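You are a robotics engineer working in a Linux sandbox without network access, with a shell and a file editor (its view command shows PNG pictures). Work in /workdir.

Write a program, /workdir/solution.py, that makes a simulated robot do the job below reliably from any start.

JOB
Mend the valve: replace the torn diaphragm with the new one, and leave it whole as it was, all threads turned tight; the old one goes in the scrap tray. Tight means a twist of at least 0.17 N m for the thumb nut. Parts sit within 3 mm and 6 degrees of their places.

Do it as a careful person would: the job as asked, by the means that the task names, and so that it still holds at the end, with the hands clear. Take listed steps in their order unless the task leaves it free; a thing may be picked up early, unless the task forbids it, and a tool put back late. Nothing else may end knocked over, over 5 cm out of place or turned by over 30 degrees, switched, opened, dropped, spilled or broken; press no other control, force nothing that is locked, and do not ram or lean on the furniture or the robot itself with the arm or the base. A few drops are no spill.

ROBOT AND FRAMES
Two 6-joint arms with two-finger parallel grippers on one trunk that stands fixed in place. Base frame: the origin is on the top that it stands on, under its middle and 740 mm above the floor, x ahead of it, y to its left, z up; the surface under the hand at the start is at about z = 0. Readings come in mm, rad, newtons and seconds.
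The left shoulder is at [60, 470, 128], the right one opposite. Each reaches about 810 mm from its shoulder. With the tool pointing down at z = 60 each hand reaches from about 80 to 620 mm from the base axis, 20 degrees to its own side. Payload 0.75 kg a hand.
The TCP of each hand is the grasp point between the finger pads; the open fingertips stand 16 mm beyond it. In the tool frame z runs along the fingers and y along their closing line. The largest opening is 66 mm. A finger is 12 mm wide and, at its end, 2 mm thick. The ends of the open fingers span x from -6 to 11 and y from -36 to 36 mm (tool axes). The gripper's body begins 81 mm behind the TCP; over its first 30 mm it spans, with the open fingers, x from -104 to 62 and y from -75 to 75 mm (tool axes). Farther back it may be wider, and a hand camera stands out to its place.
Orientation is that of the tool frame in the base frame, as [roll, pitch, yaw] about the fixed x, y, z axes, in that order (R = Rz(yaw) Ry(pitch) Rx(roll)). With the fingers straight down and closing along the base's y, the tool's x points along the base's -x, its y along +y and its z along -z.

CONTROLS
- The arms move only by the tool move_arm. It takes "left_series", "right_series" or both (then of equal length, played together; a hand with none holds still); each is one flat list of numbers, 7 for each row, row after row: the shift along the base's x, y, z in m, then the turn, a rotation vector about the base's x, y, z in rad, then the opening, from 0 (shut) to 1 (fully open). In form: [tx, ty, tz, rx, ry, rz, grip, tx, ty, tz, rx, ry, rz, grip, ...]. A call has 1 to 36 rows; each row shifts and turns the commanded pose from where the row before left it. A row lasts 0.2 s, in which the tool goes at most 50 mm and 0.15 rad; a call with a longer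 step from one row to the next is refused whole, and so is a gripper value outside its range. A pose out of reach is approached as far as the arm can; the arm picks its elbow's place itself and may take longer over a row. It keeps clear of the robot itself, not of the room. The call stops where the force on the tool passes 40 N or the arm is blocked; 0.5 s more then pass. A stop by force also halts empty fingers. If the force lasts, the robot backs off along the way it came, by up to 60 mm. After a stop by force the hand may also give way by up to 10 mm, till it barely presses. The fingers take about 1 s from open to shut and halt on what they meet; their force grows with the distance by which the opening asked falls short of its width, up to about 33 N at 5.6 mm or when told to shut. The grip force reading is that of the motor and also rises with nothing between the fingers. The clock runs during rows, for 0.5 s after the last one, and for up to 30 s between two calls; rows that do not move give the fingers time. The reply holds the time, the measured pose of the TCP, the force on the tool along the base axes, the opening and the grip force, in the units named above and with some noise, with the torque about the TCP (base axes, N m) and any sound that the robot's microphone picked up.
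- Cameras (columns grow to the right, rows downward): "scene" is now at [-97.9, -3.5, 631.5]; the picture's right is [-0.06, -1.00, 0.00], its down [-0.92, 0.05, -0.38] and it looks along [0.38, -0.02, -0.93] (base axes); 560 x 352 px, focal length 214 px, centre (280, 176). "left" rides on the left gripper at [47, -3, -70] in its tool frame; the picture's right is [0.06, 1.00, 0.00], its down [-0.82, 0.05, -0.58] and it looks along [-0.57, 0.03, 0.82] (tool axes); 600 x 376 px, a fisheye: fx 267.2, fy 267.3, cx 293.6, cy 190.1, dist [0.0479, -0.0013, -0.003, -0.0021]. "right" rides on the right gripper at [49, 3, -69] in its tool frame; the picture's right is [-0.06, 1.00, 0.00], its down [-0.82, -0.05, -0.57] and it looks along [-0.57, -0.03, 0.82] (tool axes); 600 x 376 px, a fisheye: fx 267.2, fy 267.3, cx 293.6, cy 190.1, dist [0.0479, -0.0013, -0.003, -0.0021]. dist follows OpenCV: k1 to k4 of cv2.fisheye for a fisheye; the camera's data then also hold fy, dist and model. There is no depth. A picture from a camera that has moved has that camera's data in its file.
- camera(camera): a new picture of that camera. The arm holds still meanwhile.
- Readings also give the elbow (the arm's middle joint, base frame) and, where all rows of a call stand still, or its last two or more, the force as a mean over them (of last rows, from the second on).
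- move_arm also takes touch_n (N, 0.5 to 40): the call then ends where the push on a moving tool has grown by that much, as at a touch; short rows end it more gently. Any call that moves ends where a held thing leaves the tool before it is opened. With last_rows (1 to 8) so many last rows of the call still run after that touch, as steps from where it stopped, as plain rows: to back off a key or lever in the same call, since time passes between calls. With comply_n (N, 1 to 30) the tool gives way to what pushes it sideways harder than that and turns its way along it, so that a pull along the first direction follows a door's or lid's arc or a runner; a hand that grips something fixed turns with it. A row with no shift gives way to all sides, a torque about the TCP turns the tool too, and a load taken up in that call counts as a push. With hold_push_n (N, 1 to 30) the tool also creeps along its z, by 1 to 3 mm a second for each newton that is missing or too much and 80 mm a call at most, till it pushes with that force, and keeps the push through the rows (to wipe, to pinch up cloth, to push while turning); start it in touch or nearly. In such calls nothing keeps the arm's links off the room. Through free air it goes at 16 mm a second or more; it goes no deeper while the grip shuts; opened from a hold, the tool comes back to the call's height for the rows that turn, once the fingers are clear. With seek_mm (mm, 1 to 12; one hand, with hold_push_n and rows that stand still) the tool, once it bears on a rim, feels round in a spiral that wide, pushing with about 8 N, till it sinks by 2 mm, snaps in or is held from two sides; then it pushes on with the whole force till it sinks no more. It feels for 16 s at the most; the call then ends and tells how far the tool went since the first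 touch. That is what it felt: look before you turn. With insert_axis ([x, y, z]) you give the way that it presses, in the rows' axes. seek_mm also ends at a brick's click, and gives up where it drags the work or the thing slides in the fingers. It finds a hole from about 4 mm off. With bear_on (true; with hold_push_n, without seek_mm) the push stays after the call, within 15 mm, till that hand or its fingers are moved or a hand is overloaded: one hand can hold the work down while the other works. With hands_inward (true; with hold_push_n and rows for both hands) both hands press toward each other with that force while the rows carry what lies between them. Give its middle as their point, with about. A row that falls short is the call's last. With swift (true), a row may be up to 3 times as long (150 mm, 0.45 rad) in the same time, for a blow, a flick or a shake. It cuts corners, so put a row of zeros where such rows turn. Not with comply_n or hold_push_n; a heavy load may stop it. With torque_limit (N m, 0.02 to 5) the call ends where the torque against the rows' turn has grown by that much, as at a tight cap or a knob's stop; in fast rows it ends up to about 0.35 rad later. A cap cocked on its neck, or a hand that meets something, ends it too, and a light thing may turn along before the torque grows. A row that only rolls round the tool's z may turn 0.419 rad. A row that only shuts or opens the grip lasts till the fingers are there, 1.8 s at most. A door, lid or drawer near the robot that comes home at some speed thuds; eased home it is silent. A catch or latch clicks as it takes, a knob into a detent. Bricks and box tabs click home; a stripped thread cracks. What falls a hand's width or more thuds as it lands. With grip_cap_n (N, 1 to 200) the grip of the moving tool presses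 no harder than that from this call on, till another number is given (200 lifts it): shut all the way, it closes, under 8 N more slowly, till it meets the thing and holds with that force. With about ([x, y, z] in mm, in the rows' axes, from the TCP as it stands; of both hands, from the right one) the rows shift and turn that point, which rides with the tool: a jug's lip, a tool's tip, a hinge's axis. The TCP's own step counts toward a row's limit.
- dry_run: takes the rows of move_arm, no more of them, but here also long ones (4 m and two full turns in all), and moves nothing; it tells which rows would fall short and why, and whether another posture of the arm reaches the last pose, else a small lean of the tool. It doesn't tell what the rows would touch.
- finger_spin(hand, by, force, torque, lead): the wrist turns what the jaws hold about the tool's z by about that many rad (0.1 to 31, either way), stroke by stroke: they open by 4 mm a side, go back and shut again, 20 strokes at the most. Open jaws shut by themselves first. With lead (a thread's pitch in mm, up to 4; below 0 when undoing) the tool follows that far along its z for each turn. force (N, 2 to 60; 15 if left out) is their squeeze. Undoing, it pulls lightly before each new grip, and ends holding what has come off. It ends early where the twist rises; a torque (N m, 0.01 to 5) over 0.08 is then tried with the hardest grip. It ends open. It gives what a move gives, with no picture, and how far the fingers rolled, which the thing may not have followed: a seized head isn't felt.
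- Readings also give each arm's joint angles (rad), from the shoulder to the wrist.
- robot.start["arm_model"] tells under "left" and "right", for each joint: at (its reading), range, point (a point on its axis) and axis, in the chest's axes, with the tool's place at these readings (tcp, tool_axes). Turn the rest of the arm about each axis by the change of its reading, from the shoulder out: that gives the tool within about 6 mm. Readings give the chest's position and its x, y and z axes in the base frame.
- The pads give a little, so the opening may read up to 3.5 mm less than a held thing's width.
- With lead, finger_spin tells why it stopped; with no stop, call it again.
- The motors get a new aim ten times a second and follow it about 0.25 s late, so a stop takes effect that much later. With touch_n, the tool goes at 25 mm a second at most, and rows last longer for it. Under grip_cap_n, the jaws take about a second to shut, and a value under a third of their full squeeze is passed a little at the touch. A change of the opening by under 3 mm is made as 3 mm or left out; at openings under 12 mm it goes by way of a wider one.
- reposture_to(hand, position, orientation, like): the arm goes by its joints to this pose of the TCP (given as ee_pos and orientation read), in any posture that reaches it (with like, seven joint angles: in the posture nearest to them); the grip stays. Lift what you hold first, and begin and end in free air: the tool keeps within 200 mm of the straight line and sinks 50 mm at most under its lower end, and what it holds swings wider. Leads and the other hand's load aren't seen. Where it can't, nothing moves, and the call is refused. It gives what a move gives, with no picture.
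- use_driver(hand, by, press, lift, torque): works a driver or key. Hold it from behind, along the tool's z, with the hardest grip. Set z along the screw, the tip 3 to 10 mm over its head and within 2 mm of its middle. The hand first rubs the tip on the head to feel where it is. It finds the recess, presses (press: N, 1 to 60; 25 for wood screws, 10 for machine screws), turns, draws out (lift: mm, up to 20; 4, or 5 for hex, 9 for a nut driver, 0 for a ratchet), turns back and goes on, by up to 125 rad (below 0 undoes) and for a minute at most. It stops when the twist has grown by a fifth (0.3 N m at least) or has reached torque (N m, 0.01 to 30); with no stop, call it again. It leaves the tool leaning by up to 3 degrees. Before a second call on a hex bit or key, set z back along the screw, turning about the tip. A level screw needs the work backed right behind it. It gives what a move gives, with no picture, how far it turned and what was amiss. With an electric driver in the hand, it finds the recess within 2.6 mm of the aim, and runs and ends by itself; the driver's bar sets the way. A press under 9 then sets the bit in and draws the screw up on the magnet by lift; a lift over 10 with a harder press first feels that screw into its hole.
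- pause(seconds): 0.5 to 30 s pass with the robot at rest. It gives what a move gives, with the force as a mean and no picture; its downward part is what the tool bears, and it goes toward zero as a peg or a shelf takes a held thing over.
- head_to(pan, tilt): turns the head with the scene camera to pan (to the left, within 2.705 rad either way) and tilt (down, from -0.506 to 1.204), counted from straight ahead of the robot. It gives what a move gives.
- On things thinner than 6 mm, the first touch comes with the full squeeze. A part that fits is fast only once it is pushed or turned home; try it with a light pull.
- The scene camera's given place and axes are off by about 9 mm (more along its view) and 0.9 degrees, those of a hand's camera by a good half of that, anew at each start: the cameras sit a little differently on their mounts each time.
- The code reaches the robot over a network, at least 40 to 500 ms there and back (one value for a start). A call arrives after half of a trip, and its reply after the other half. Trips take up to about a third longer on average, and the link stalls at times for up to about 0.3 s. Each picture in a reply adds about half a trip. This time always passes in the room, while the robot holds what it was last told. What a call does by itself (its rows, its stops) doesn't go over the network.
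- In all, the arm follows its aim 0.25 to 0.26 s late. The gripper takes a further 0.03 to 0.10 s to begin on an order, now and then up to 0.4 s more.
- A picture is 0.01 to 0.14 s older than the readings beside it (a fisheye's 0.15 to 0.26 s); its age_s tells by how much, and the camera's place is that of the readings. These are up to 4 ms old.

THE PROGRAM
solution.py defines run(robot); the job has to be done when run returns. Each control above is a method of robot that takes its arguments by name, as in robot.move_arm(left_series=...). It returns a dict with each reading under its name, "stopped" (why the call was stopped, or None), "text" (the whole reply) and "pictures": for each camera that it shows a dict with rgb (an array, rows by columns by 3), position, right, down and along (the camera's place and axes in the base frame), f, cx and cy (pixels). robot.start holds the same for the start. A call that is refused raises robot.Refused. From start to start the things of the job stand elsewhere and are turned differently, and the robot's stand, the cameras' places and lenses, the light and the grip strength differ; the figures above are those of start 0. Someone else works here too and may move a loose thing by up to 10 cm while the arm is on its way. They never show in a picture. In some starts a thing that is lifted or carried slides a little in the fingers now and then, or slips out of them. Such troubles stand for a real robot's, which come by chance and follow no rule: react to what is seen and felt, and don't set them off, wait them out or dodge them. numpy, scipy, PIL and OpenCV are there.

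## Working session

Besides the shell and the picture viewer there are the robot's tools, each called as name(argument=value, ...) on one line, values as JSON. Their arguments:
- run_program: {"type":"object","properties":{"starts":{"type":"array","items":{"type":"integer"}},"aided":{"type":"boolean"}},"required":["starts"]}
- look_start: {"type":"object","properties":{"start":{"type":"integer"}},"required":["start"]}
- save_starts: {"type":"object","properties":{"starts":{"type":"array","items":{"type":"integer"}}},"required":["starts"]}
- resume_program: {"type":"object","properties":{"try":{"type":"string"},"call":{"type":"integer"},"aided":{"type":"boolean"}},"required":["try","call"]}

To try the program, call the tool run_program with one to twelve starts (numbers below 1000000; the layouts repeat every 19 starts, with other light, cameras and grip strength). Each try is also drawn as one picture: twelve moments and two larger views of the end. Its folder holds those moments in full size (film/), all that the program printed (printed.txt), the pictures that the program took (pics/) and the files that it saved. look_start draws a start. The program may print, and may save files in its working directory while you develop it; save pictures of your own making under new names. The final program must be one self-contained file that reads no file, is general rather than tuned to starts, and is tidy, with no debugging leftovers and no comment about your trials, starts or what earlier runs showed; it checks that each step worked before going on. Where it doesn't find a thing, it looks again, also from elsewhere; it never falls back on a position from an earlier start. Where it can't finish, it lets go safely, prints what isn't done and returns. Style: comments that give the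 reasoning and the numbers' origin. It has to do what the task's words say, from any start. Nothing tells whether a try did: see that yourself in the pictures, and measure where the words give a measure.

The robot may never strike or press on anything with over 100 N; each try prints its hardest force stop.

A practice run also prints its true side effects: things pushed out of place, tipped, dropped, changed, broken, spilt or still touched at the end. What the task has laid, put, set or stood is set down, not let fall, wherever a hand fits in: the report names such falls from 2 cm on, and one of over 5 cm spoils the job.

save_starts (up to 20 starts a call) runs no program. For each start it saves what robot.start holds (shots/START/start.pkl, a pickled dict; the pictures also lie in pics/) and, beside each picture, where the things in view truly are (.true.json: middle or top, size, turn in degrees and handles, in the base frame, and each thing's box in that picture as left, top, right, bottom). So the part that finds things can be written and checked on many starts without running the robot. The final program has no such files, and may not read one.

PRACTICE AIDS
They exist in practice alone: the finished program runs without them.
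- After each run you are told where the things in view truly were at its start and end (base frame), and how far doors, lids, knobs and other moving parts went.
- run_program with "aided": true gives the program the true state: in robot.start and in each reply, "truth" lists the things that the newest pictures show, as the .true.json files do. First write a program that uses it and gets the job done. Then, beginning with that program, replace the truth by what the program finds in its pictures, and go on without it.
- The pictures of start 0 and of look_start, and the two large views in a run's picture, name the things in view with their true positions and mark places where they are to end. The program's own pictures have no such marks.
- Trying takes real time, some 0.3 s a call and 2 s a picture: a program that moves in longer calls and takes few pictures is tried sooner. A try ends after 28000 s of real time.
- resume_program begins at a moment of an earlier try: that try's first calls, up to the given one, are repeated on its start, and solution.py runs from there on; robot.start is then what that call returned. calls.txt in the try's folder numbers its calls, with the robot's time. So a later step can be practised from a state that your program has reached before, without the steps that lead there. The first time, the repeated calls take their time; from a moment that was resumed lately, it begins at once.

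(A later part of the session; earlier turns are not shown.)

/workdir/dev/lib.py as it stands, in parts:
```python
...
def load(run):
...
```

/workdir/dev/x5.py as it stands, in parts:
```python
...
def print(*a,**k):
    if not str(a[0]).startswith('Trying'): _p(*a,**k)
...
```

run_program(starts=[10,12,41,47], aided=true)

```text
start 10: the program ran to its end; ended at 2237 s after 1268 calls; force stops 0; side effects: none; picture: runs/030_start10/film.png
truly, at the start (base frame, mm): new diaphragm middle [119.0, -46.0, 12.0], turned 129.0 degrees; valve bonnet middle [210.0, 150.0, 106.0], turned -90.0 degrees; thumb nut middle [168.0, 192.0, 85.0], turned -90.0 degrees; thumb nut middle [252.0, 192.0, 85.0], turned -90.0 degrees; thumb nut middle [168.0, 108.0, 85.0], turned -90.0 degrees; thumb nut middle [252.0, 108.0, 85.0], turned -90.0 degrees; scrap tray top [180.0, -180.0, 4.0], turned -90.0 degrees; leaflet middle [430.0, 74.0, 133.0], turned -100.0 degrees; scrap tray middle [180.0, -180.0, 11.0], turned -90.0 degrees
truly, at the end (base frame, mm): valve bonnet middle [211.0, 150.0, 106.0], turned -90.0 degrees; thumb nut middle [168.0, 192.0, 86.0], turned -98.0 degrees; thumb nut middle [252.0, 192.0, 86.0], turned -117.0 degrees; thumb nut middle [168.0, 108.0, 86.0], turned -68.0 degrees; thumb nut middle [252.0, 108.0, 86.0], turned -105.0 degrees; torn diaphragm middle [181.0, -180.0, 16.0], turned -133.0 degrees; scrap tray top [180.0, -179.0, 4.0], turned -90.0 degrees; scrap tray middle [180.0, -179.0, 11.0], turned -90.0 degrees
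ALL DONE

start 12: the program ran to its end; ended at 2098 s after 1399 calls; force stops 0; side effects: none; picture: runs/030_start12/film.png
truly, at the start (base frame, mm): new diaphragm middle [169.0, -35.0, 12.0], turned -150.0 degrees; valve bonnet middle [210.0, 150.0, 106.0], turned -90.0 degrees; thumb nut middle [168.0, 192.0, 85.0], turned -90.0 degrees; thumb nut middle [252.0, 192.0, 85.0], turned -90.0 degrees; thumb nut middle [168.0, 108.0, 85.0], turned -90.0 degrees; thumb nut middle [252.0, 108.0, 85.0], turned -90.0 degrees; scrap tray top [180.0, -180.0, 4.0], turned -90.0 degrees; leaflet middle [465.0, 149.0, 133.0], turned -89.0 degrees; scrap tray middle [180.0, -180.0, 11.0], turned -90.0 degrees
truly, at the end (base frame, mm): valve bonnet middle [211.0, 151.0, 106.0], turned -90.0 degrees; thumb nut middle [168.0, 192.0, 86.0], turned -83.0 degrees; thumb nut middle [252.0, 192.0, 86.0], turned -122.0 degrees; thumb nut middle [168.0, 108.0, 86.0], turned -80.0 degrees; thumb nut middle [252.0, 108.0, 86.0], turned -118.0 degrees; torn diaphragm middle [178.0, -177.0, 16.0], turned 60.0 degrees; scrap tray top [180.0, -179.0, 4.0], turned -90.0 degrees; leaflet middle [465.0, 149.0, 133.0], turned -89.0 degrees; scrap tray middle [180.0, -179.0, 11.0], turned -90.0 degrees
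Trying again: the new diaphragm is not where it was.
ALL DONE

start 41: the program ran to its end; ended at 1140 s after 961 calls; force stops 1, the hardest at 49 N; side effects: none; picture: runs/030_start41/film.png
truly, at the start (base frame, mm): new diaphragm middle [313.0, -44.0, 12.0], turned 87.0 degrees; valve bonnet middle [90.0, -150.0, 106.0], turned 90.0 degrees; thumb nut middle [132.0, -192.0, 85.0], turned 90.0 degrees; thumb nut middle [48.0, -192.0, 85.0], turned 90.0 degrees; thumb nut middle [132.0, -108.0, 85.0], turned 90.0 degrees; thumb nut middle [48.0, -108.0, 85.0], turned 90.0 degrees; scrap tray top [120.0, 180.0, 4.0], turned 90.0 degrees
truly, at the end (base frame, mm): new diaphragm middle [313.0, -44.0, 12.0], turned 87.0 degrees; valve bonnet middle [91.0, -151.0, 106.0], turned 90.0 degrees; thumb nut middle [-16.0, -261.0, 8.0], turned 66.0 degrees; thumb nut middle [-36.0, -323.0, 8.0], turned 156.0 degrees; thumb nut middle [-16.0, -181.0, 8.0], turned -129.0 degrees; thumb nut middle [48.0, -108.0, 88.0], turned -157.0 degrees; scrap tray top [120.0, 180.0, 4.0], turned 90.0 degrees
Trying again: the fingers do not get around a nut.
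Trying again: the fingers do not get around a nut.
Trying again: the fingers do not get around a nut.
Trying again: the fingers do not get around a nut.
Trying again: the fingers do not get around a nut.
Trying again: the fingers do not get around a nut.
FAILED in step 4 Trouble('the fingers do not get around a nut')

start 47: the program ran to its end; ended at 2212 s after 1369 calls; force stops 0; side effects: none; picture: runs/030_start47/film.png
truly, at the start (base frame, mm): new diaphragm middle [107.0, -112.0, 12.0], turned -28.0 degrees; valve bonnet middle [160.0, 100.0, 106.0], turned -90.0 degrees; thumb nut middle [118.0, 142.0, 85.0], turned -90.0 degrees; thumb nut middle [202.0, 142.0, 85.0], turned -90.0 degrees; thumb nut middle [118.0, 58.0, 85.0], turned -90.0 degrees; thumb nut middle [202.0, 58.0, 85.0], turned -90.0 degrees; scrap tray top [130.0, -230.0, 4.0], turned -90.0 degrees; leaflet middle [384.0, 229.0, 133.0], turned -81.0 degrees; scrap tray middle [130.0, -230.0, 11.0], turned -90.0 degrees
truly, at the end (base frame, mm): valve bonnet middle [161.0, 100.0, 106.0], turned -89.0 degrees; thumb nut middle [118.0, 142.0, 86.0], turned -78.0 degrees; thumb nut middle [202.0, 142.0, 86.0], turned -89.0 degrees; thumb nut middle [118.0, 58.0, 86.0], turned -81.0 degrees; thumb nut middle [202.0, 58.0, 86.0], turned -60.0 degrees; torn diaphragm middle [129.0, -235.0, 16.0], turned 45.0 degrees; scrap tray top [130.0, -230.0, 4.0], turned -90.0 degrees; leaflet middle [384.0, 229.0, 133.0], turned -81.0 degrees; scrap tray middle [130.0, -230.0, 11.0], turned -90.0 degrees
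ALL DONE
```

```bash
cd /workdir/dev && cat tr.sh && grep -n "STEP\|TROUBLE" ../runs/030_start41/trace.txt | head -30
```

```text
#!/bin/bash
# tr.sh run pattern [from-call to-call]
f=$(ls -d /workdir/runs/$1* | head -1)/trace.txt; [ -d /workdir/runs/$1 ] && f=/workdir/runs/$1/trace.txt
awk -v a=${3:-0} -v b=${4:-999999} '/^\[[0-9]+ /{n=substr($1,2)+0} n>=a&&n<=b' $f | grep -E -- "$2" | sed 's/  */ /g; s/np.float64//g; s/array//g; s/\[ /[/g; s/ \]/]/g' | cut -c1-${W:-190}
27:[49 67s] === STEP 1 take off nut 1 cpu 4.981
180:[404 498s] === STEP 2 take off nut 2 cpu 8.354
248:[521 658s] === STEP 3 take off nut 3 cpu 10.034
320:[684 866s] === STEP 4 take off nut 4 cpu 12.134
330:[722 906s] TROUBLE the fingers do not get around a nut
340:[760 942s] TROUBLE the fingers do not get around a nut
348:[798 978s] TROUBLE the fingers do not get around a nut
358:[836 1015s] TROUBLE the fingers do not get around a nut
368:[877 1054s] TROUBLE the fingers do not get around a nut
378:[915 1091s] TROUBLE the fingers do not get around a nut
391:    TRACE('=== STEP',k,S[k-1][0],'cpu',time.process_time()); job.persist(*S[k-1][1:])
```

View /workdir/runs/030_start41/film.png

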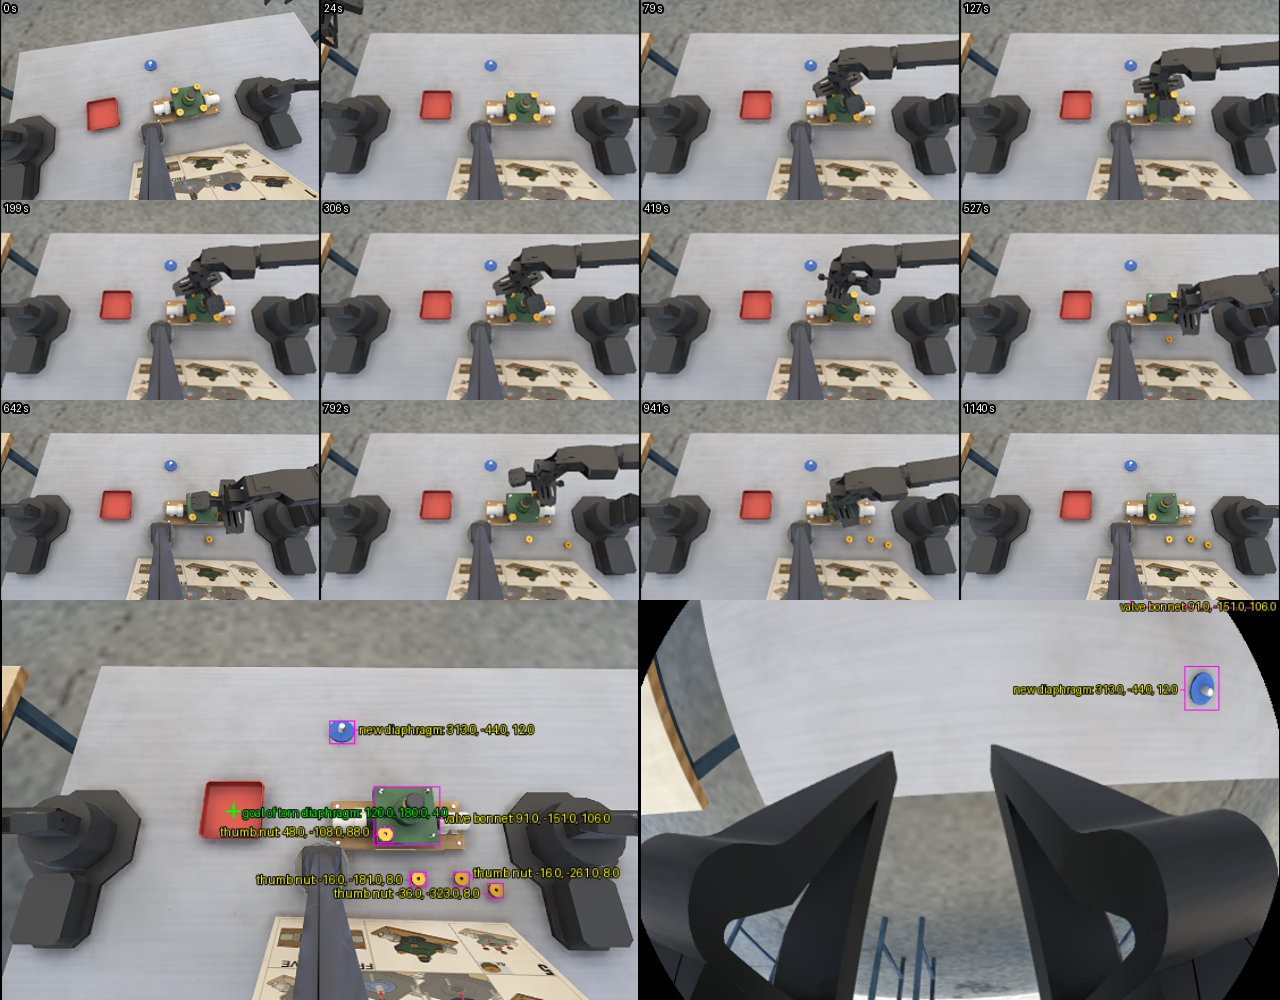

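```bash
cd /workdir/dev && W=210 ./tr.sh 030_start41 '.' 684 800; echo ......; W=170 ./tr.sh 030_start41 '.' 0 260
```

```text
[684 866s] measure thumb nut [0.12 -0.26 -1.02 0.09 -0.1 0.] 0.75 [-16.82 -263.57 -1.02] TRUE [-16 -261 8] yaw 66.0 tilt 0 mine [-15.5 -260.8 7.5]
[684 866s] === STEP 4 take off nut 4 cpu 12.134
[684 866s] travel right [48.71 -112.96 126.5] -50.348 heights [126, 126, 126]
[687 872s] gauge [0. 0. 0.] [0.18 0.23 0.21] 0.941 TRUE [48 -108 85] yaw 90.0 tilt 0 mine [48.1 -107.9 85.5]
[688 873s] settle 1 [-0.11 -1.4 -0.41 0.08 0.35 0.39]
[691 876s] gauge [0.18 0.23 0.21] [-0.07 0.29 0.75] 0.971 TRUE [48 -108 85] yaw 90.0 tilt 0 mine [48.3 -107.7 85.7]
[703 886s] settle 12 [-2.22 -0.62 1.27 0.83 -1.82 -2.63]
[704 888s] stroke 78.754 77.048 [1.69 0.29 22.87] 23.8 [-4.6 10.8 -8.7] -0.038 TRUE [48 -108 86] yaw 166.0 tilt 0
[717 899s] settle 12 [-2.91 -0.05 0.77 0.65 -1.95 -2.63]
[718 901s] stroke 78.968 76.947 [2.73 0.68 23.53] 22.4 [-6.7 9.2 -11.1] -0.027 TRUE [48 -108 86] yaw -167.0 tilt 
[722 906s] settle 2 [-28.61 1.37 -2.4 -0.03 -0.45 0.25]
[722 906s] TROUBLE the fingers do not get around a nut
[724 908s] travel right [48.65 -112.67 127.68] -50.245 heights [144, 144, 128]
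[727 911s] gauge [-0.07 0.29 1.18] [-0.34 0.6 1.05] 0.926 TRUE [48 -108 86] yaw -67.0 tilt 0 mine [48. -107.6 86.7]
[728 913s] settle 1 [-0.48 0.93 0.38 0.11 0.02 0.12]
[731 915s] gauge [-0.34 0.6 1.05] [-0.03 0.44 1.31] 0.985 TRUE [48 -108 86] yaw -67.0 tilt 0 mine [47.7 -107.3 86.5]
[743 925s] settle 12 [-2.81 -1.13 1.57 0.71 -1.6 -2.57]
[744 927s] stroke 79.313 77.205 [1.21 0.33 22.36] 22.2 [-4.1 11.5 -6.2] 0.006 TRUE [48 -108 86] yaw 13.0 tilt 0 
[757 938s] settle 12 [-3.16 -0.19 0.53 0.66 -1.95 -2.46]
[758 940s] stroke 79.528 77.175 [2.08 0.81 23.78] 22.2 [-9. 9.6 -10.5] 0.007 TRUE [48 -108 86] yaw 13.0 tilt 0 
[760 942s] settle 0 [-16.51 14.09 -1.7 3.41 -1.21 -11.08]
[760 942s] TROUBLE the fingers do not get around a nut
[762 945s] travel right [48.68 -112.52 128.24] -50.245 heights [145, 145, 128]
[765 948s] gauge [-0.03 0.44 1.74] [0.11 0.08 0.69] 0.868 TRUE [48 -108 86] yaw 6.0 tilt 0 mine [48. -107.5 87.2]
[769 952s] settle 4 [0.15 -0.48 -1.56 -0.09 0.07 -0.01]
[772 954s] gauge [0.11 0.08 0.69] [-0.25 0.43 1.5] 0.971 TRUE [48 -108 86] yaw 6.0 tilt 0 mine [48.2 -107.9 86.2]
[784 965s] settle 12 [-2.35 -1.34 1.46 0.54 -1.61 -2.62]
[785 967s] stroke 79.503 76.987 [2.13 0.8 22.77] 24.1 [-4.5 8.8 -7.] -0.02 TRUE [48 -108 86] yaw 79.0 tilt 0 
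[798 978s] settle 12 [-3.55 1.3 1.73 1.05 -1.87 -2.58]
[798 978s] TROUBLE the fingers do not get around a nut
[800 981s] travel right [48.46 -112.53 128.22] -50.245 heights [143, 143, 128]
......
[1 1s] travel left [280.1 470.1 330.] -0.0 heights [338, 338, 330]
[4 5s] travel right [280.1 -469.9 330.] -0.0 heights [338, 338, 330]
[8 8s] valve [88.53 -152.49 0.] -0.093 3.08
[10 12s] spot new diaphragm [314.15 -47.04 -1.04]
[10 12s] spot scrap tray [122.01 180.33 -5.93]
[18 18s] leaflet [-185.44 -126.07 0.23]
[18 18s] travel left [280.1 470.1 200.] -70.0 heights [331, 331, 200]
[25 28s] mount left [5.81 1.61 0.7 -0.15 -0.02 -0.48] 1.0
[25 28s] travel left [124.11 -47.31 200.] -142.385 heights [200, 200, 200]
[27 33s] aim left [-3.05 -4.08 2.65 -0.82 1.05 -1.58] 0.901 240
[27 33s] travel left [84.15 -53.01 200.] -87.385 heights [201, 201, 200]
[29 36s] aim left [-0.33 0.31 0.68 -0.34 0.05 -0.02] 0.839 372
[29 36s] travel left [44.62 -35.58 230.] -32.385 heights [230, 230, 230]
[33 41s] aim left [-1.06 -1.06 -0.14 0.14 -0.47 0.26] 0.774 261
[33 41s] calibrated [-0.11 0.1 -0.29 1.04 -0.67 -1.37] [-1.34 -0.48 2.45] [-0.62 -0.21 0.11 -0.01 -0.29 0.16]
[33 41s] travel left [280.1 470.1 330.] -0.0 heights [330, 330, 330]
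[36 49s] travel right [280.1 -469.9 200.] 70.0 heights [330, 330, 200]
[43 58s] mount right [-2.84 3.95 2.99 0.23 -0.1 0.37] 1.0
[43 58s] travel right [39.98 -180.39 200.] 29.881 heights [200, 200, 200]
[45 62s] aim right [-6.6 -8.25 1.35 -0.28 3.35 -2.67] 0.731 347
[45 62s] travel right [83.54 -208.27 200.] 84.881 heights [200, 200, 200]
[47 65s] aim right [-0.24 -0.14 0.73 -0.12 0.09 -0.06] 0.749 378
[47 65s] travel right [131.36 -188.58 200.] 139.881 heights [203, 203, 200]
[49 67s] aim right [-0.13 -0.39 0.04 -0.08 -0.14 0.03] 0.796 332
[49 67s] calibrated [-1.02 -0.22 0.01 3.38 0.34 1.28] [-0.17 -6.48 0.36] [-0.07 -0.12 0.25 -0.08 -0.04 -0.]
[49 67s] offset [1.47 2.49 0.]
[49 67s] === STEP 1 take off nut 1 cpu 4.981
[49 67s] travel right [128.73 -113.28 126.5] -124.484 heights [200, 200, 126]
[53 74s] gauge [0. 0. 0.] [-0.5 -0. 0.01] 0.912 TRUE [132 -108 85] yaw 90.0 tilt 0 mine [132.1 -108.1 85.5]
[54 75s] settle 1 [-0.41 0.65 -0.04 -0.01 0.25 0.03]
[57 77s] gauge [-0.5 -0. 0.01] [-0.22 0.09 0.6] 0.926 TRUE [132 -108 85] yaw 90.0 tilt 0 mine [131.6 -108.1 85.5]
[64 85s] settle 7 [0.06 -0.21 -0.12 0.19 -0.09 0.41]
[65 86s] stroke 78.603 51.043 [3.51 0.12 24.16] 22.2 [1.8 0.7 0.3] -0.045 TRUE [132 -108 86] yaw 141.0 tilt 0
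[72 94s] settle 6 [0.86 -0.6 -0.07 -0.76 0.02 -0.2]
[73 96s] stroke 78.745 50.323 [4.09 0.1 23.59] 22.2 [1.1 2.8 -0.2] -0.029 TRUE [132 -108 86] yaw -173.0 tilt 
[75 98s] settle 1 [0.1 0.42 0.1 -0.58 -0.35 0.48]
[76 100s] stroke 78.885 50.537 [3.08 0.13 23.81] 22.2 [1.5 -2. 1.8] -0.053 TRUE [132 -108 86] yaw -129.0 tilt 
[80 105s] settle 3 [-0.61 -0.01 -0.18 -0.66 0.06 -0.09]
[81 106s] stroke 79.025 50.814 [2.75 -0.03 23.94] 22.2 [-0.1 -2.2 3.4] -0.068 TRUE [132 -108 86] yaw -83.0 tilt 0
[84 110s] settle 2 [-0.6 -0.08 -1.12 -0.73 -0.35 0.18]
[85 112s] stroke 79.166 50.862 [2.07 0.12 25.03] 22.2 [-0.6 -5.4 7.3] -0.077 TRUE [132 -108 86] yaw -39.0 tilt 0
[90 117s] settle 4 [0.71 0.43 0.92 -0.39 -0.39 0.14]
[91 119s] stroke 79.308 50.517 [3.88 0.08 22.48] 22.2 [1.1 -0.2 7.8] -0.035 TRUE [132 -108 86] yaw 5.0 tilt 0 m
[95 124s] settle 3 [-0.06 -0.56 -0.42 -0.18 -0.31 0.17]
[96 125s] stroke 79.448 50.481 [2.74 0.1 23.89] 22.2 [0.7 -3.4 4.9] -0.055 TRUE [132 -108 86] yaw 51.0 tilt 0 
[102 132s] settle 5 [0.25 -0.3 0.88 0.14 -0.04 -0.1]
[103 134s] stroke 79.588 50.568 [3.29 0.15 22.74] 22.4 [1.6 -0.4 3.5] -0.085 TRUE [132 -108 87] yaw 97.0 tilt 0 
[106 136s] aim right [0.19 -0.2 -0.26 0.19 -0.06 -0.05] 0.879 115
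[106 136s] gauge [-0.22 0.09 1.73] [0.19 -0.08 1.39] 0.956 TRUE [132 -108 87] yaw 97.0 tilt 0 mine [131.8 -108. 87.2]
[108 138s] settle 2 [-0.51 -0.25 -0.23 -0.12 0.18 -0.01]
[109 140s] stroke 79.395 50.505 [1.73 0.35 24.3] 22.2 [-0.4 -5.1 4.8] -0.025 TRUE [132 -108 87] yaw 141.0 tilt 0
[112 143s] settle 2 [0.38 0.03 0.78 -0.07 0.03 -0.41]
[113 145s] stroke 79.535 50.671 [2.9 0.21 22.84] 22.2 [1.3 -4.6 10.1] -0.041 TRUE [132 -108 87] yaw -173.0 tilt 
[117 150s] settle 3 [-0.6 -0.42 0.47 0.05 -0.24 -0.14]
[118 151s] stroke 79.676 50.646 [2.53 0.39 24.53] 22.2 [0.2 0.3 -0.8] -0.01 TRUE [132 -108 87] yaw -128.0 tilt 
[123 157s] settle 4 [-0.39 -0.37 -0.93 -0.07 0.07 0.03]
[124 158s] stroke 79.817 50.853 [2.35 0.04 24.67] 22.2 [0.6 -0.8 3.1] -0.048 TRUE [132 -108 87] yaw -83.0 tilt 0
[129 164s] settle 4 [-0.13 -0.4 0.28 0.73 -0.21 0.01]
[130 166s] stroke 79.958 50.416 [2.23 0.39 23.67] 22.2 [-0.4 -5.3 6.4] -0.035 TRUE [132 -108 87] yaw -39.0 tilt 0
[133 170s] settle 2 [0.23 0.84 -0.14 0.01 -0.45 -0.15]
[134 171s] stroke 80.098 50.224 [4.69 0.21 24.53] 22.2 [1.1 -0.8 0.1] -0.044 TRUE [132 -108 87] yaw 6.0 tilt 0 m
[141 179s] settle 6 [0.75 -0.07 -0.42 -0.7 0.05 -0.18]
[142 180s] stroke 80.237 50.393 [2.86 0.42 24.05] 22.2 [-0.1 0.9 3.2] -0.062 TRUE [132 -108 87] yaw 52.0 tilt 0 
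[148 187s] settle 5 [0.32 -0.14 -0.64 -0.03 -0.35 -0.04]
[149 189s] stroke 80.377 50.557 [2.94 0.21 24.28] 22.2 [2.3 4.8 0.5] -0.049 TRUE [132 -108 88] yaw 96.0 tilt 0 
[152 191s] aim right [0.07 0.22 0.23 -0.03 -0.05 0.03] 0.894 123
[152 191s] gauge [0.19 -0.08 2.52] [0.22 0.07 2.58] 0.906 TRUE [132 -108 88] yaw 96.0 tilt 0 mine [132.3 -108.2 88.]
[155 194s] settle 3 [-0.21 -0.37 0.76 0.27 -0.67 -0.17]
[156 196s] stroke 80.58 49.653 [3.29 0.27 22.88] 22.2 [-0.4 -3.8 -0.5] -0.037 TRUE [132 -108 88] yaw 141.0 tilt 0
[160 201s] settle 3 [-0.23 -0.89 -0.62 -0.05 -0.19 -0.05]
[161 202s] stroke 80.718 50.409 [1.8 0.25 24.42] 22.2 [-0.7 -2.1 -0.5] -0.02 TRUE [132 -108 88] yaw -174.0 tilt 
[165 207s] settle 3 [0.22 0.01 -0.28 -0.62 -0.18 -0.15]
[166 208s] stroke 80.858 50.668 [2.7 0.2 24.05] 22.2 [0.8 1.9 4.6] -0.05 TRUE [132 -108 88] yaw -128.0 tilt 
[174 217s] settle 7 [0.13 -0.5 0.25 -0.47 -0.24 -0.1]
[175 219s] stroke 80.999 50.031 [2.91 0.2 23.76] 22.2 [1. 0.6 0.9] -0.038 TRUE [132 -108 88] yaw -85.0 tilt 0
[177 221s] settle 1 [0.86 0.62 -0.49 -0.44 -0.68 0.52]
[178 223s] stroke 81.138 50.652 [3.61 0.42 24.52] 22.2 [0. -2.3 1.7] -0.057 TRUE [132 -108 88] yaw -39.0 tilt 0
[182 228s] settle 3 [0.08 -0.63 0.2 -0.95 0.17 -0.19]
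[183 229s] stroke 81.279 50.496 [2.55 0.02 23.08] 22.2 [1.1 -1.9 4.2] -0.065 TRUE [132 -108 88] yaw 7.0 tilt 0 m
[188 235s] settle 4 [0.32 -0.25 -0.88 -0.77 0.05 -0.04]
[189 236s] stroke 81.419 50.463 [3.13 0.31 24.27] 22.2 [0.8 0.3 8.9] -0.098 TRUE [132 -108 88] yaw 51.0 tilt 0 
[192 240s] settle 2 [-0.62 0.29 -0.48 -0.17 -0.24 -0.28]
[193 242s] stroke 81.559 49.985 [3.21 0.37 24.48] 22.2 [0.5 2.4 5.8] -0.051 TRUE [132 -108 88] yaw 96.0 tilt 0 
[196 244s] aim right [-0.01 0.19 -0.17 -0.06 0.06 0.02] 0.833 114
[196 244s] gauge [0.22 0.07 3.7] [0.31 -0. 3.45] 0.956 TRUE [132 -108 89] yaw 96.0 tilt 0 mine [132.3 -108. 89.2]
[197 245s] settle 1 [0.15 -0.75 -0.91 -0.43 -0.2 0.38]
[198 247s] stroke 81.448 50.702 [2.16 0.49 24.41] 22.2 [0.1 -3.4 9.7] -0.006 TRUE [132 -108 89] yaw 141.0 tilt 0
[202 252s] settle 3 [0.37 -0.79 -0.12 -0.09 -0.48 -0.26]
[203 253s] stroke 81.588 50.092 [2.82 0.68 23.45] 22.2 [0.8 -2.8 2.2] -0.004 TRUE [132 -108 89] yaw -173.0 tilt 
[208 259s] settle 4 [0.03 0.08 -0.39 0.4 -0.1 0.26]
[209 260s] stroke 81.728 51.342 [3.2 0.4 24.9] 22.2 [-0.7 -6.6 3.6] -0.072 TRUE [132 -108 89] yaw -128.0 tilt 
[219 271s] settle 9 [0.33 0.37 -0.46 0.27 -0.14 -0.26]
[220 272s] stroke 81.87 50.747 [3.53 0.54 25.06] 22.2 [-0.1 -0.5 0.4] -0.049 TRUE [132 -108 89] yaw -83.0 tilt 0
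[223 276s] settle 2 [-0.23 -0.25 0.46 -0.19 -0.21 -0.07]
[224 278s] stroke 82.011 50.455 [1.82 0.35 23.01] 22.2 [1.8 2.5 2.1] -0.029 TRUE [132 -108 89] yaw -39.0 tilt 0
[229 283s] settle 4 [-0.08 0.7 -0.54 0.13 0.05 -0.14]
[230 285s] stroke 82.151 50.718 [2.91 0.51 24.44] 22.2 [-0.6 -5.9 6.4] -0.033 TRUE [132 -108 89] yaw 5.0 tilt 0 m
[232 288s] settle 1 [-0.12 -0.08 -0.28 -0.22 0.19 0.27]
[233 289s] stroke 82.292 50.906 [2.36 0.39 24.21] 22.2 [0. -2.2 5.5] -0.037 TRUE [132 -108 89] yaw 51.0 tilt 0 
[237 294s] settle 3 [-0.17 -0.27 -0.64 0.18 -0.37 0.01]
[238 295s] stroke 82.434 50.491 [2.84 0.25 23.78] 22.2 [0.8 0.3 7.2] -0.038 TRUE [132 -108 89] yaw 96.0 tilt 0 
[241 298s] aim right [0.07 -0.06 -0.13 0.07 0.03 0.1] 0.867 121
[241 298s] gauge [0.31 -0. 4.57] [0.24 0.22 4.6] 0.912 TRUE [132 -108 90] yaw 95.0 tilt 0 mine [132.4 -108.1 90.1]
[245 302s] settle 4 [-0.19 -0.08 -0.15 0.6 0.11 -0.12]
[246 304s] stroke 82.596 51.451 [3.84 0.16 23.77] 22.2 [1.5 2.2 4.2] -0.048 TRUE [132 -108 90] yaw 141.0 tilt 0
[252 310s] settle 5 [-0.61 -0.5 -0.62 0.37 0.07 -0.01]
[253 312s] stroke 82.739 51.143 [1.78 0.18 24.47] 22.2 [0.3 -3.8 0.6] -0.056 TRUE [132 -108 90] yaw -173.0 tilt 
[254 314s] pull [2.2 6.1 -17.5] 82.96
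[260 320s] settle 4 [-0.33 0.33 -0.25 -0.05 -0.28 -0.01]
```

```bash
cd /workdir/dev && cat raw.py lib.py && python3 raw.py 030_start41 691-724 | cut -c1-200
```

```text
from lib import *
L=load(sys.argv[1]); R=[tuple(map(int,a.split('-'))) for a in sys.argv[2:]]
for e in L:
    if e[1]=='move_arm' and any(a<=e[0]<=b for a,b in R):
        s='left' if 'left_series' in e[2] else 'right'; r=e[3]; rows=np.reshape(e[2][s+'_series'],(-1,7)); T=rd(r,s)
        t=min([t for t in r.get('truth',[]) if 'centre' in t],key=lambda t:norm(t['centre']-apply(T,PINCH)),default=None)
        f=lambda a,n=1:' '.join(f'{x:.{n}f}' for x in a)
        print(e[0],len(rows),'cmd',f(rows[:,:3].sum(0)*1e3),f(rows[:,3:6].sum(0)/DEG,0),'| at',f(T[:3,3]),'ax',f(T[:2,2]/DEG),'yaw',round(yaw_of(T)/DEG),'w',r[s+'_width'],'F',f(r[s+'_wrist_force'],0),'|',t and f(t['centre']+[t['yaw'],t['tilt']],0))
import glob,pickle,json,sys
for _f in sorted(glob.glob('/workdir/dev/src/*.py')): exec(compile(open(_f).read(),_f,'exec'))
np.set_printoptions(precision=2,suppress=True,linewidth=220)
def rd(r,side): return pose(r[side+'_ee_pos'],Rotation.from_euler('xyz',r[side+'_orientation']).as_rotvec())
def dg(t): return np.r_[t[:3],t[3:]/DEG]
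def load(run):
    import os
    d=sorted(glob.glob(f'/workdir/runs/{run}*'))[0] if not os.path.isdir(f'/workdir/runs/{run}') else f'/workdir/runs/{run}'
    f=open(d+'/log.pkl','rb'); L=[]
    while True:
        try: L.append(pickle.load(f))
        except Exception: return L
        if isinstance(L[-1][-1],dict):
            for p in (L[-1][-1].get('pictures') or {}).values():
                if p['rgb'].ndim<3: p['rgb']=cv2.imdecode(p['rgb'],1)[...,::-1]
def TRACE(*a): pass
def br(x,g=0.7): return (255*(x/255.)**g).astype(np.uint8)
def grid(ims,cols,out='/workdir/m.png'):
    ims=list(ims)
    while len(ims)%cols: ims.append(ims[0]*0)
    cv2.imwrite(out,np.vstack([np.hstack(ims[i:i+cols]) for i in range(0,len(ims),cols)])[...,::-1])
def dimfit(VS,make,g0,free=True,reaches=(4,3,2)):
    """make(g)->shape in world frame. linearised fit of dimensions and view poses"""
    names=list(g0); g=np.array([g0[n] for n in names],float); N=len(VS); K=len(g)
    for reach in reaches:
        sh=make(dict(zip(names,g))); alts=[make(dict(zip(names,g+1e-3*e))) for e in np.eye(K)]; Js=[];Es=[]
        for k,v in enumerate(VS):
            M=inv(v.pose); eye=v.pose[:3,3]; o=sh.outline(eye); seen=v.clear(apply(M,o[:,:3]))
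            for s in sh.solids: seen&=np.isinf(s.entry(eye,o[:,:3],-.4))
            f,px,n=find_edges(v,o[seen],M,reach); idx=np.flatnonzero(seen)[f]
            r=lambda MM,oo:((v.project(apply(MM,oo[idx,:3]))-px)*n).sum(1)
            e=r(M,o); J=np.zeros((len(e),K+6*N))
            for j,a in enumerate(alts):
                oo=a.outline(eye)
                if len(oo)==len(o): J[:,j]=(r(M,oo)-e)*1e3
            if free:
                for j in range(6): J[:,K+6*k+j]=(r(M@moved(np.eye(4),np.eye(6)[j]*1e-5),o)-e)*1e5
            Js.append(J);Es.append(e)
        J=np.vstack(Js);e=np.concatenate(Es);x=np.zeros(J.shape[1])
        for sc in (2,1,.5,.35,.35,.35):
            W=J.T/(1+((e+J@x)/sc)**2); x=-np.linalg.solve(W@J+1e-2*np.eye(len(x)),W@e)
        g+=x[:K]
        for k,v in enumerate(VS): v.pose=inv(inv(v.pose)@moved(np.eye(4),x[K+6*k:K+6*k+6]))
    print(dict(zip(names,g.round(2).tolist())),np.median(abs(e+J@x))); return dict(zip(names,g))
def draw(v,rgb,items,k=2,crop=None,rot=True):
    im=cv2.resize(br(rgb),None,fx=k,fy=k,interpolation=cv2.INTER_CUBIC)
    for shape,place in items:
        o=visible_outline(v,shape,place)
        if not len(o): continue
        M=inv(v.pose)@place; f,px,n=find_edges(v,o,M,2); p=v.project(apply(M,o[:,:3])); good=np.zeros(len(o),bool); good[f]=abs(((p[f]-px)*n).sum(1))<.9
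        for a,b in zip(p,good): cv2.circle(im,tuple(int(x) for x in np.round((a+.5)*k-.5)),1,(0,255,255) if b else (255,0,255),-1)
    if rot: im=im[::-1,::-1]
    if crop: im=im[int(crop[1]*k):int(crop[3]*k),int(crop[0]*k):int(crop[2]*k)]
    return np.ascontiguousarray(im)
def KEEP(*a): pass
def TRUE(*a): return ''
def views(run,lo=0,hi=10**9):
    """hand views with pose: list of (call, View, rgb, things, truth)"""
    L=load(run); out=[]; last=None
    for e in L:
        if e[1]=='camera' and e[2]['camera']!='scene': last=e
        if e[1]=='view' and lo<=e[0]<=hi:
            d=last[3]['pictures'][last[2]['camera']]; v=View(d); v.pose=e[2]; v.mount=e[3]; v.width=e[4]
            v.fingers=v.hiding=[(inv(e[3]),s) for s in finger_solids(round(e[4]))]
            out.append((e[0],v,d['rgb'],e[5],last[3].get('truth')))
    return out
def show(run,calls,names=None,k=2,crop=None,cols=3):
    ims=[]
    for n,v,rgb,th,tr in views(run):
        if n in calls: ims.append(draw(v,rgb,[(globals()[s],p) for s,p in th if names and s in names],k,crop))
    grid(ims,cols)
def offline(run,step):
    """a Job in the state at the beginning of a step, with no robot"""
    L=load(run); S=[e for e in L if e[1]=='state' and e[2]==step][0][3]
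    class R: start=L[0][3]
    src=open('/workdir/dev/dbg.py').read(); exec(src[src.index('def thaw'):src.index('RESUME=')],globals())
    job=Job(R); thaw(job,S); return job
def why(job,arm,tool,opening,ignored=(),under=12):
    own=[('hand%d'%i,s) for i,s in enumerate(HAND)]+[('fing%d'%i,s) for i,s in enumerate(finger_solids(round(opening)))]; out=[]
    for t in job.things+[None]:
        if t in ignored: continue
        for k,o in enumerate(t.shape.solids if t else [TOP]):
            th=t.place if t else np.eye(4)
            for n,s in own:
                g=max(o.gap(apply(inv(th)@tool,s.corners)),s.gap(apply(inv(tool)@th,o.corners)))
                if g<under: out.append((t.shape.__name__ if t else 'top',k,n,int(g)))
    return out
def at_call(run,step,call):
    job=offline(run,step); V=views(run,0,call)
    for t,(s,p) in zip(job.things,V[-1][3]): t.place=p
    return job,V
def wire(v,rgb,items,k=1):
    im=cv2.resize(br(rgb,.55),None,fx=k,fy=k,interpolation=cv2.INTER_CUBIC)
    for solids,place in items:
        for s in solids:
            P=apply(place,s.corners)
            for a in v.pixels(P): cv2.circle(im,tuple(int(x) for x in np.clip(a*k,-999,9999)),2,(0,255,255),-1)
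    return np.ascontiguousarray(im[::-1,::-1] if v.dist is not None else im)
692 6 cmd -2.2 0.5 0.1 -0 -1 -39 | at 52.6 -108.0 98.5 ax 3.7 -2.5 yaw -81 w 31.4 F 0 -3 -1 | 48 -108 85 90 0
693 3 cmd 1.4 2.3 4.9 3 0 -5 | at 54.2 -106.5 98.3 ax 2.9 -2.0 yaw -82 w 31.4 F -2 0 0 | 48 -108 86 90 0
694 2 cmd -2.0 1.5 2.2 2 -1 -3 | at 54.2 -104.7 98.0 ax 2.4 -1.6 yaw -82 w 31.4 F -1 2 0 | 48 -108 86 90 0
695 2 cmd -2.1 -0.8 3.7 2 -1 -3 | at 54.3 -104.6 98.0 ax 2.4 -1.5 yaw -82 w 31.5 F -1 2 -0 | 48 -108 86 90 0
696 2 cmd -1.9 -0.5 2.3 2 -1 -3 | at 54.4 -104.6 98.0 ax 2.4 -1.5 yaw -82 w 31.5 F -3 1 -1 | 48 -108 86 90 0
697 2 cmd -2.0 -0.5 2.3 2 -1 -3 | at 54.3 -104.1 98.3 ax 2.3 -1.3 yaw -82 w 31.5 F -1 2 1 | 48 -108 86 90 0
698 2 cmd -2.2 -1.4 3.4 2 -1 -3 | at 54.3 -104.1 98.4 ax 2.3 -1.1 yaw -82 w 31.5 F -2 3 0 | 48 -108 86 90 0
699 2 cmd -1.9 -1.0 1.9 1 -1 -3 | at 54.4 -104.2 98.4 ax 2.1 -1.0 yaw -82 w 31.5 F -4 3 -0 | 48 -108 86 90 0
700 2 cmd -2.0 -0.9 1.9 1 -1 -3 | at 54.4 -104.2 98.6 ax 2.0 -0.8 yaw -82 w 31.7 F -3 4 -2 | 48 -108 86 90 0
701 2 cmd -2.2 -2.0 3.2 1 -2 -3 | at 54.5 -104.5 98.9 ax 1.8 -0.9 yaw -83 w 31.7 F -2 4 -2 | 48 -108 86 90 0
702 2 cmd -2.1 -0.6 1.4 0 -2 -3 | at 54.6 -104.6 98.9 ax 1.7 -0.9 yaw -83 w 31.7 F -4 3 -2 | 48 -108 86 90 0
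703 2 cmd -2.2 -0.5 1.4 0 -2 -3 | at 54.6 -104.6 98.9 ax 1.7 -0.9 yaw -83 w 31.7 F -4 2 -3 | 48 -108 86 90 0
704 5 cmd 0.0 0.0 0.0 -2 1 78 | at 53.4 -103.4 99.0 ax -0.3 -0.7 yaw -6 w 23.8 F -5 11 -9 | 48 -108 86 166 0
705 5 cmd 0.0 0.0 0.0 2 -1 -78 | at 55.2 -105.5 99.3 ax 1.4 -0.9 yaw -83 w 31.4 F -4 0 -0 | 48 -108 86 116 0
706 2 cmd -3.1 0.5 3.8 1 -2 -3 | at 55.2 -105.5 99.3 ax 1.4 -0.9 yaw -83 w 31.4 F -5 1 1 | 48 -108 86 116 0
707 2 cmd -2.8 0.3 1.3 0 -2 -2 | at 55.2 -105.5 99.3 ax 1.4 -0.9 yaw -83 w 31.4 F -4 0 -2 | 48 -108 86 116 0
708 2 cmd -3.1 0.5 3.8 1 -2 -2 | at 55.2 -105.5 99.3 ax 1.4 -0.9 yaw -83 w 31.4 F -4 0 -2 | 48 -108 86 116 0
709 2 cmd -2.8 0.3 1.3 0 -2 -2 | at 55.2 -105.5 99.3 ax 1.4 -0.9 yaw -83 w 31.4 F -4 3 -2 | 48 -108 86 116 0
710 2 cmd -2.8 0.3 1.2 0 -2 -2 | at 55.2 -105.5 99.3 ax 1.4 -0.9 yaw -83 w 31.4 F -4 2 -2 | 48 -108 86 116 0
711 2 cmd -3.1 0.5 3.8 1 -2 -2 | at 55.3 -105.3 99.6 ax 1.6 -0.7 yaw -83 w 31.7 F -6 2 -2 | 48 -108 86 116 0
712 2 cmd -2.9 0.2 0.3 0 -2 -2 | at 55.3 -105.3 99.6 ax 1.6 -0.7 yaw -83 w 31.7 F -6 1 -2 | 48 -108 86 116 0
713 2 cmd -2.9 0.2 0.3 0 -2 -2 | at 55.3 -105.3 99.6 ax 1.6 -0.7 yaw -83 w 31.7 F -5 1 -2 | 48 -108 86 116 0
714 2 cmd -3.2 0.3 0.3 0 -2 -2 | at 55.3 -105.3 99.6 ax 1.6 -0.7 yaw -83 w 31.7 F -5 0 -1 | 48 -108 86 116 0
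715 2 cmd -2.9 0.2 0.3 0 -2 -2 | at 55.3 -105.3 99.6 ax 1.6 -0.7 yaw -83 w 31.7 F -6 2 -2 | 48 -108 86 116 0
716 2 cmd -2.9 0.2 0.3 0 -2 -2 | at 55.3 -105.2 99.6 ax 1.6 -0.7 yaw -83 w 31.7 F -7 1 -1 | 48 -108 86 116 0
717 2 cmd -3.2 0.3 0.3 0 -2 -3 | at 55.3 -105.2 99.6 ax 1.6 -0.7 yaw -83 w 31.7 F -6 1 -2 | 48 -108 86 116 0
718 5 cmd 0.0 0.0 0.0 -5 1 78 | at 54.2 -103.2 100.0 ax 0.6 -2.1 yaw -6 w 22.4 F -7 9 -11 | 48 -108 86 -167 0
719 5 cmd 0.0 0.0 0.0 5 -1 -78 | at 81.9 -107.6 103.4 ax 3.1 -0.4 yaw -86 w 30.8 F 4 -2 1 | 48 -108 86 -72 0
720 4 cmd -29.4 0.5 -3.6 1 0 0 | at 81.2 -106.6 103.3 ax 3.0 -0.1 yaw -86 w 30.6 F 6 -1 2 | 48 -108 86 -67 0
721 4 cmd -28.7 0.2 -4.9 -1 -0 0 | at 81.1 -106.6 103.3 ax 3.0 -0.1 yaw -86 w 30.0 F 10 -4 1 | 48 -108 86 -67 0
722 4 cmd -28.6 0.4 -2.4 -0 -0 0 | at 80.9 -106.4 103.3 ax 3.0 -0.0 yaw -86 w 29.6 F 12 -5 1 | 48 -108 86 -67 0
723 2 cmd 0.0 0.0 0.0 0 0 0 | at 80.9 -106.4 103.3 ax 3.0 -0.0 yaw -86 w 29.6 F 12 -5 0 | 48 -108 86 -67 0
724 6 cmd 0.9 0.8 46.1 1 -0 -0 | at 50.4 -103.4 141.7 ax 0.9 0.1 yaw -83 w 31.4 F -0 -0 -2 | 48 -108 86 -67 0
```

```bash
cd /workdir && sed -n '700,724p' runs/030_start41/calls.txt | cut -c1-250; python3 - <<'E'
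import json,glob
for s in range(19):
    f=sorted(glob.glob(f'/workdir/shots/{s}/pics/*scene*.true.json'))
    if not f: print(s,'none'); continue
    T=json.load(open(f[0])); T=T if isinstance(T,list) else T.get('things',T)
    o=[]
    for t in T:
        if t['name'] in('valve bonnet','leaflet','new diaphragm') or (t['name']=='scrap tray' and 'centre' in t): o.append(f"{t['name'].split()[-1]} {[round(x) for x in t['centre'][:2]]} {t.get('yaw')}")
    print(s,o)
E
```

```text
700 884.1 s move_arm
701 884.9 s move_arm
702 885.7 s move_arm
703 886.4 s move_arm
704 888.2 s move_arm
705 890.0 s move_arm
706 890.7 s move_arm
707 891.5 s move_arm
708 892.3 s move_arm
709 893.0 s move_arm
710 893.8 s move_arm
711 894.6 s move_arm
712 895.4 s move_arm
713 896.1 s move_arm
714 896.9 s move_arm
715 897.7 s move_arm
716 898.5 s move_arm
717 899.2 s move_arm
718 901.0 s move_arm
719 902.8 s move_arm
720 903.7 s move_arm
721 904.7 s move_arm
722 905.7 s move_arm
723 906.6 s move_arm
724 908.4 s move_arm
0 ['diaphragm [143, 216] 10.0', 'bonnet [260, 100] -90.0', 'leaflet [495, 97] -92.0']
1 ['diaphragm [101, -89] 87.0', 'bonnet [210, 50] -90.0', 'leaflet [458, 190] -77.0', 'tray [151, -244] 60.0']
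2 ['diaphragm [33, 138] 1.0', 'bonnet [210, 150] -90.0', 'leaflet [452, 220] -87.0', 'tray [180, -180] -90.0']
3 ['diaphragm [313, -44] 87.0', 'bonnet [90, -150] 90.0']
4 ['diaphragm [257, -30] -120.0', 'bonnet [210, 150] -90.0', 'leaflet [408, 258] -96.0', 'tray [180, -180] -90.0']
5 ['diaphragm [262, -8] 106.0', 'bonnet [160, 100] -90.0', 'leaflet [448, 100] -88.0', 'tray [130, -230] -90.0']
6 ['diaphragm [114, 117] -58.0', 'bonnet [310, 150] -90.0', 'leaflet [547, 110] -92.0']
7 ['diaphragm [246, 37] 97.0', 'bonnet [160, 100] -90.0', 'leaflet [409, 218] -88.0', 'tray [130, -230] -90.0']
8 ['diaphragm [147, -33] -53.0', 'bonnet [210, 150] -90.0', 'leaflet [478, 152] -96.0', 'tray [180, -180] -90.0']
9 ['diaphragm [107, -112] -28.0', 'bonnet [160, 100] -90.0', 'leaflet [384, 229] -81.0', 'tray [130, -230] -90.0']
10 ['diaphragm [119, -46] 129.0', 'bonnet [210, 150] -90.0', 'leaflet [430, 74] -100.0', 'tray [180, -180] -90.0']
11 ['diaphragm [384, 24] 97.0', 'bonnet [260, 100] -90.0', 'tray [197, -118] 83.0', 'leaflet [556, 108] -90.0']
12 ['diaphragm [169, -35] -150.0', 'bonnet [210, 150] -90.0', 'leaflet [465, 149] -89.0', 'tray [180, -180] -90.0']
13 ['diaphragm [271, -164] 29.0', 'bonnet [160, 100] -90.0', 'leaflet [383, 248] -96.0', 'tray [108, -133] 15.0']
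14 ['diaphragm [243, -24] -25.0', 'bonnet [160, 150] -90.0', 'leaflet [363, 319] -100.0']
15 ['diaphragm [366, 129] 38.0', 'bonnet [260, 100] -90.0', 'tray [220, -136] 79.0', 'leaflet [540, 164] -86.0']
16 ['diaphragm [325, 127] 158.0', 'bonnet [210, 150] -90.0', 'leaflet [490, 182] -89.0', 'tray [180, -180] -90.0']
17 ['diaphragm [266, -46] -142.0', 'bonnet [210, 150] -90.0', 'leaflet [474, 274] -93.0', 'tray [180, -180] -90.0']
18 ['diaphragm [154, -58] -20.0', 'bonnet [210, 150] -90.0', 'leaflet [466, 85] -82.0', 'tray [180, -180] -90.0']
```

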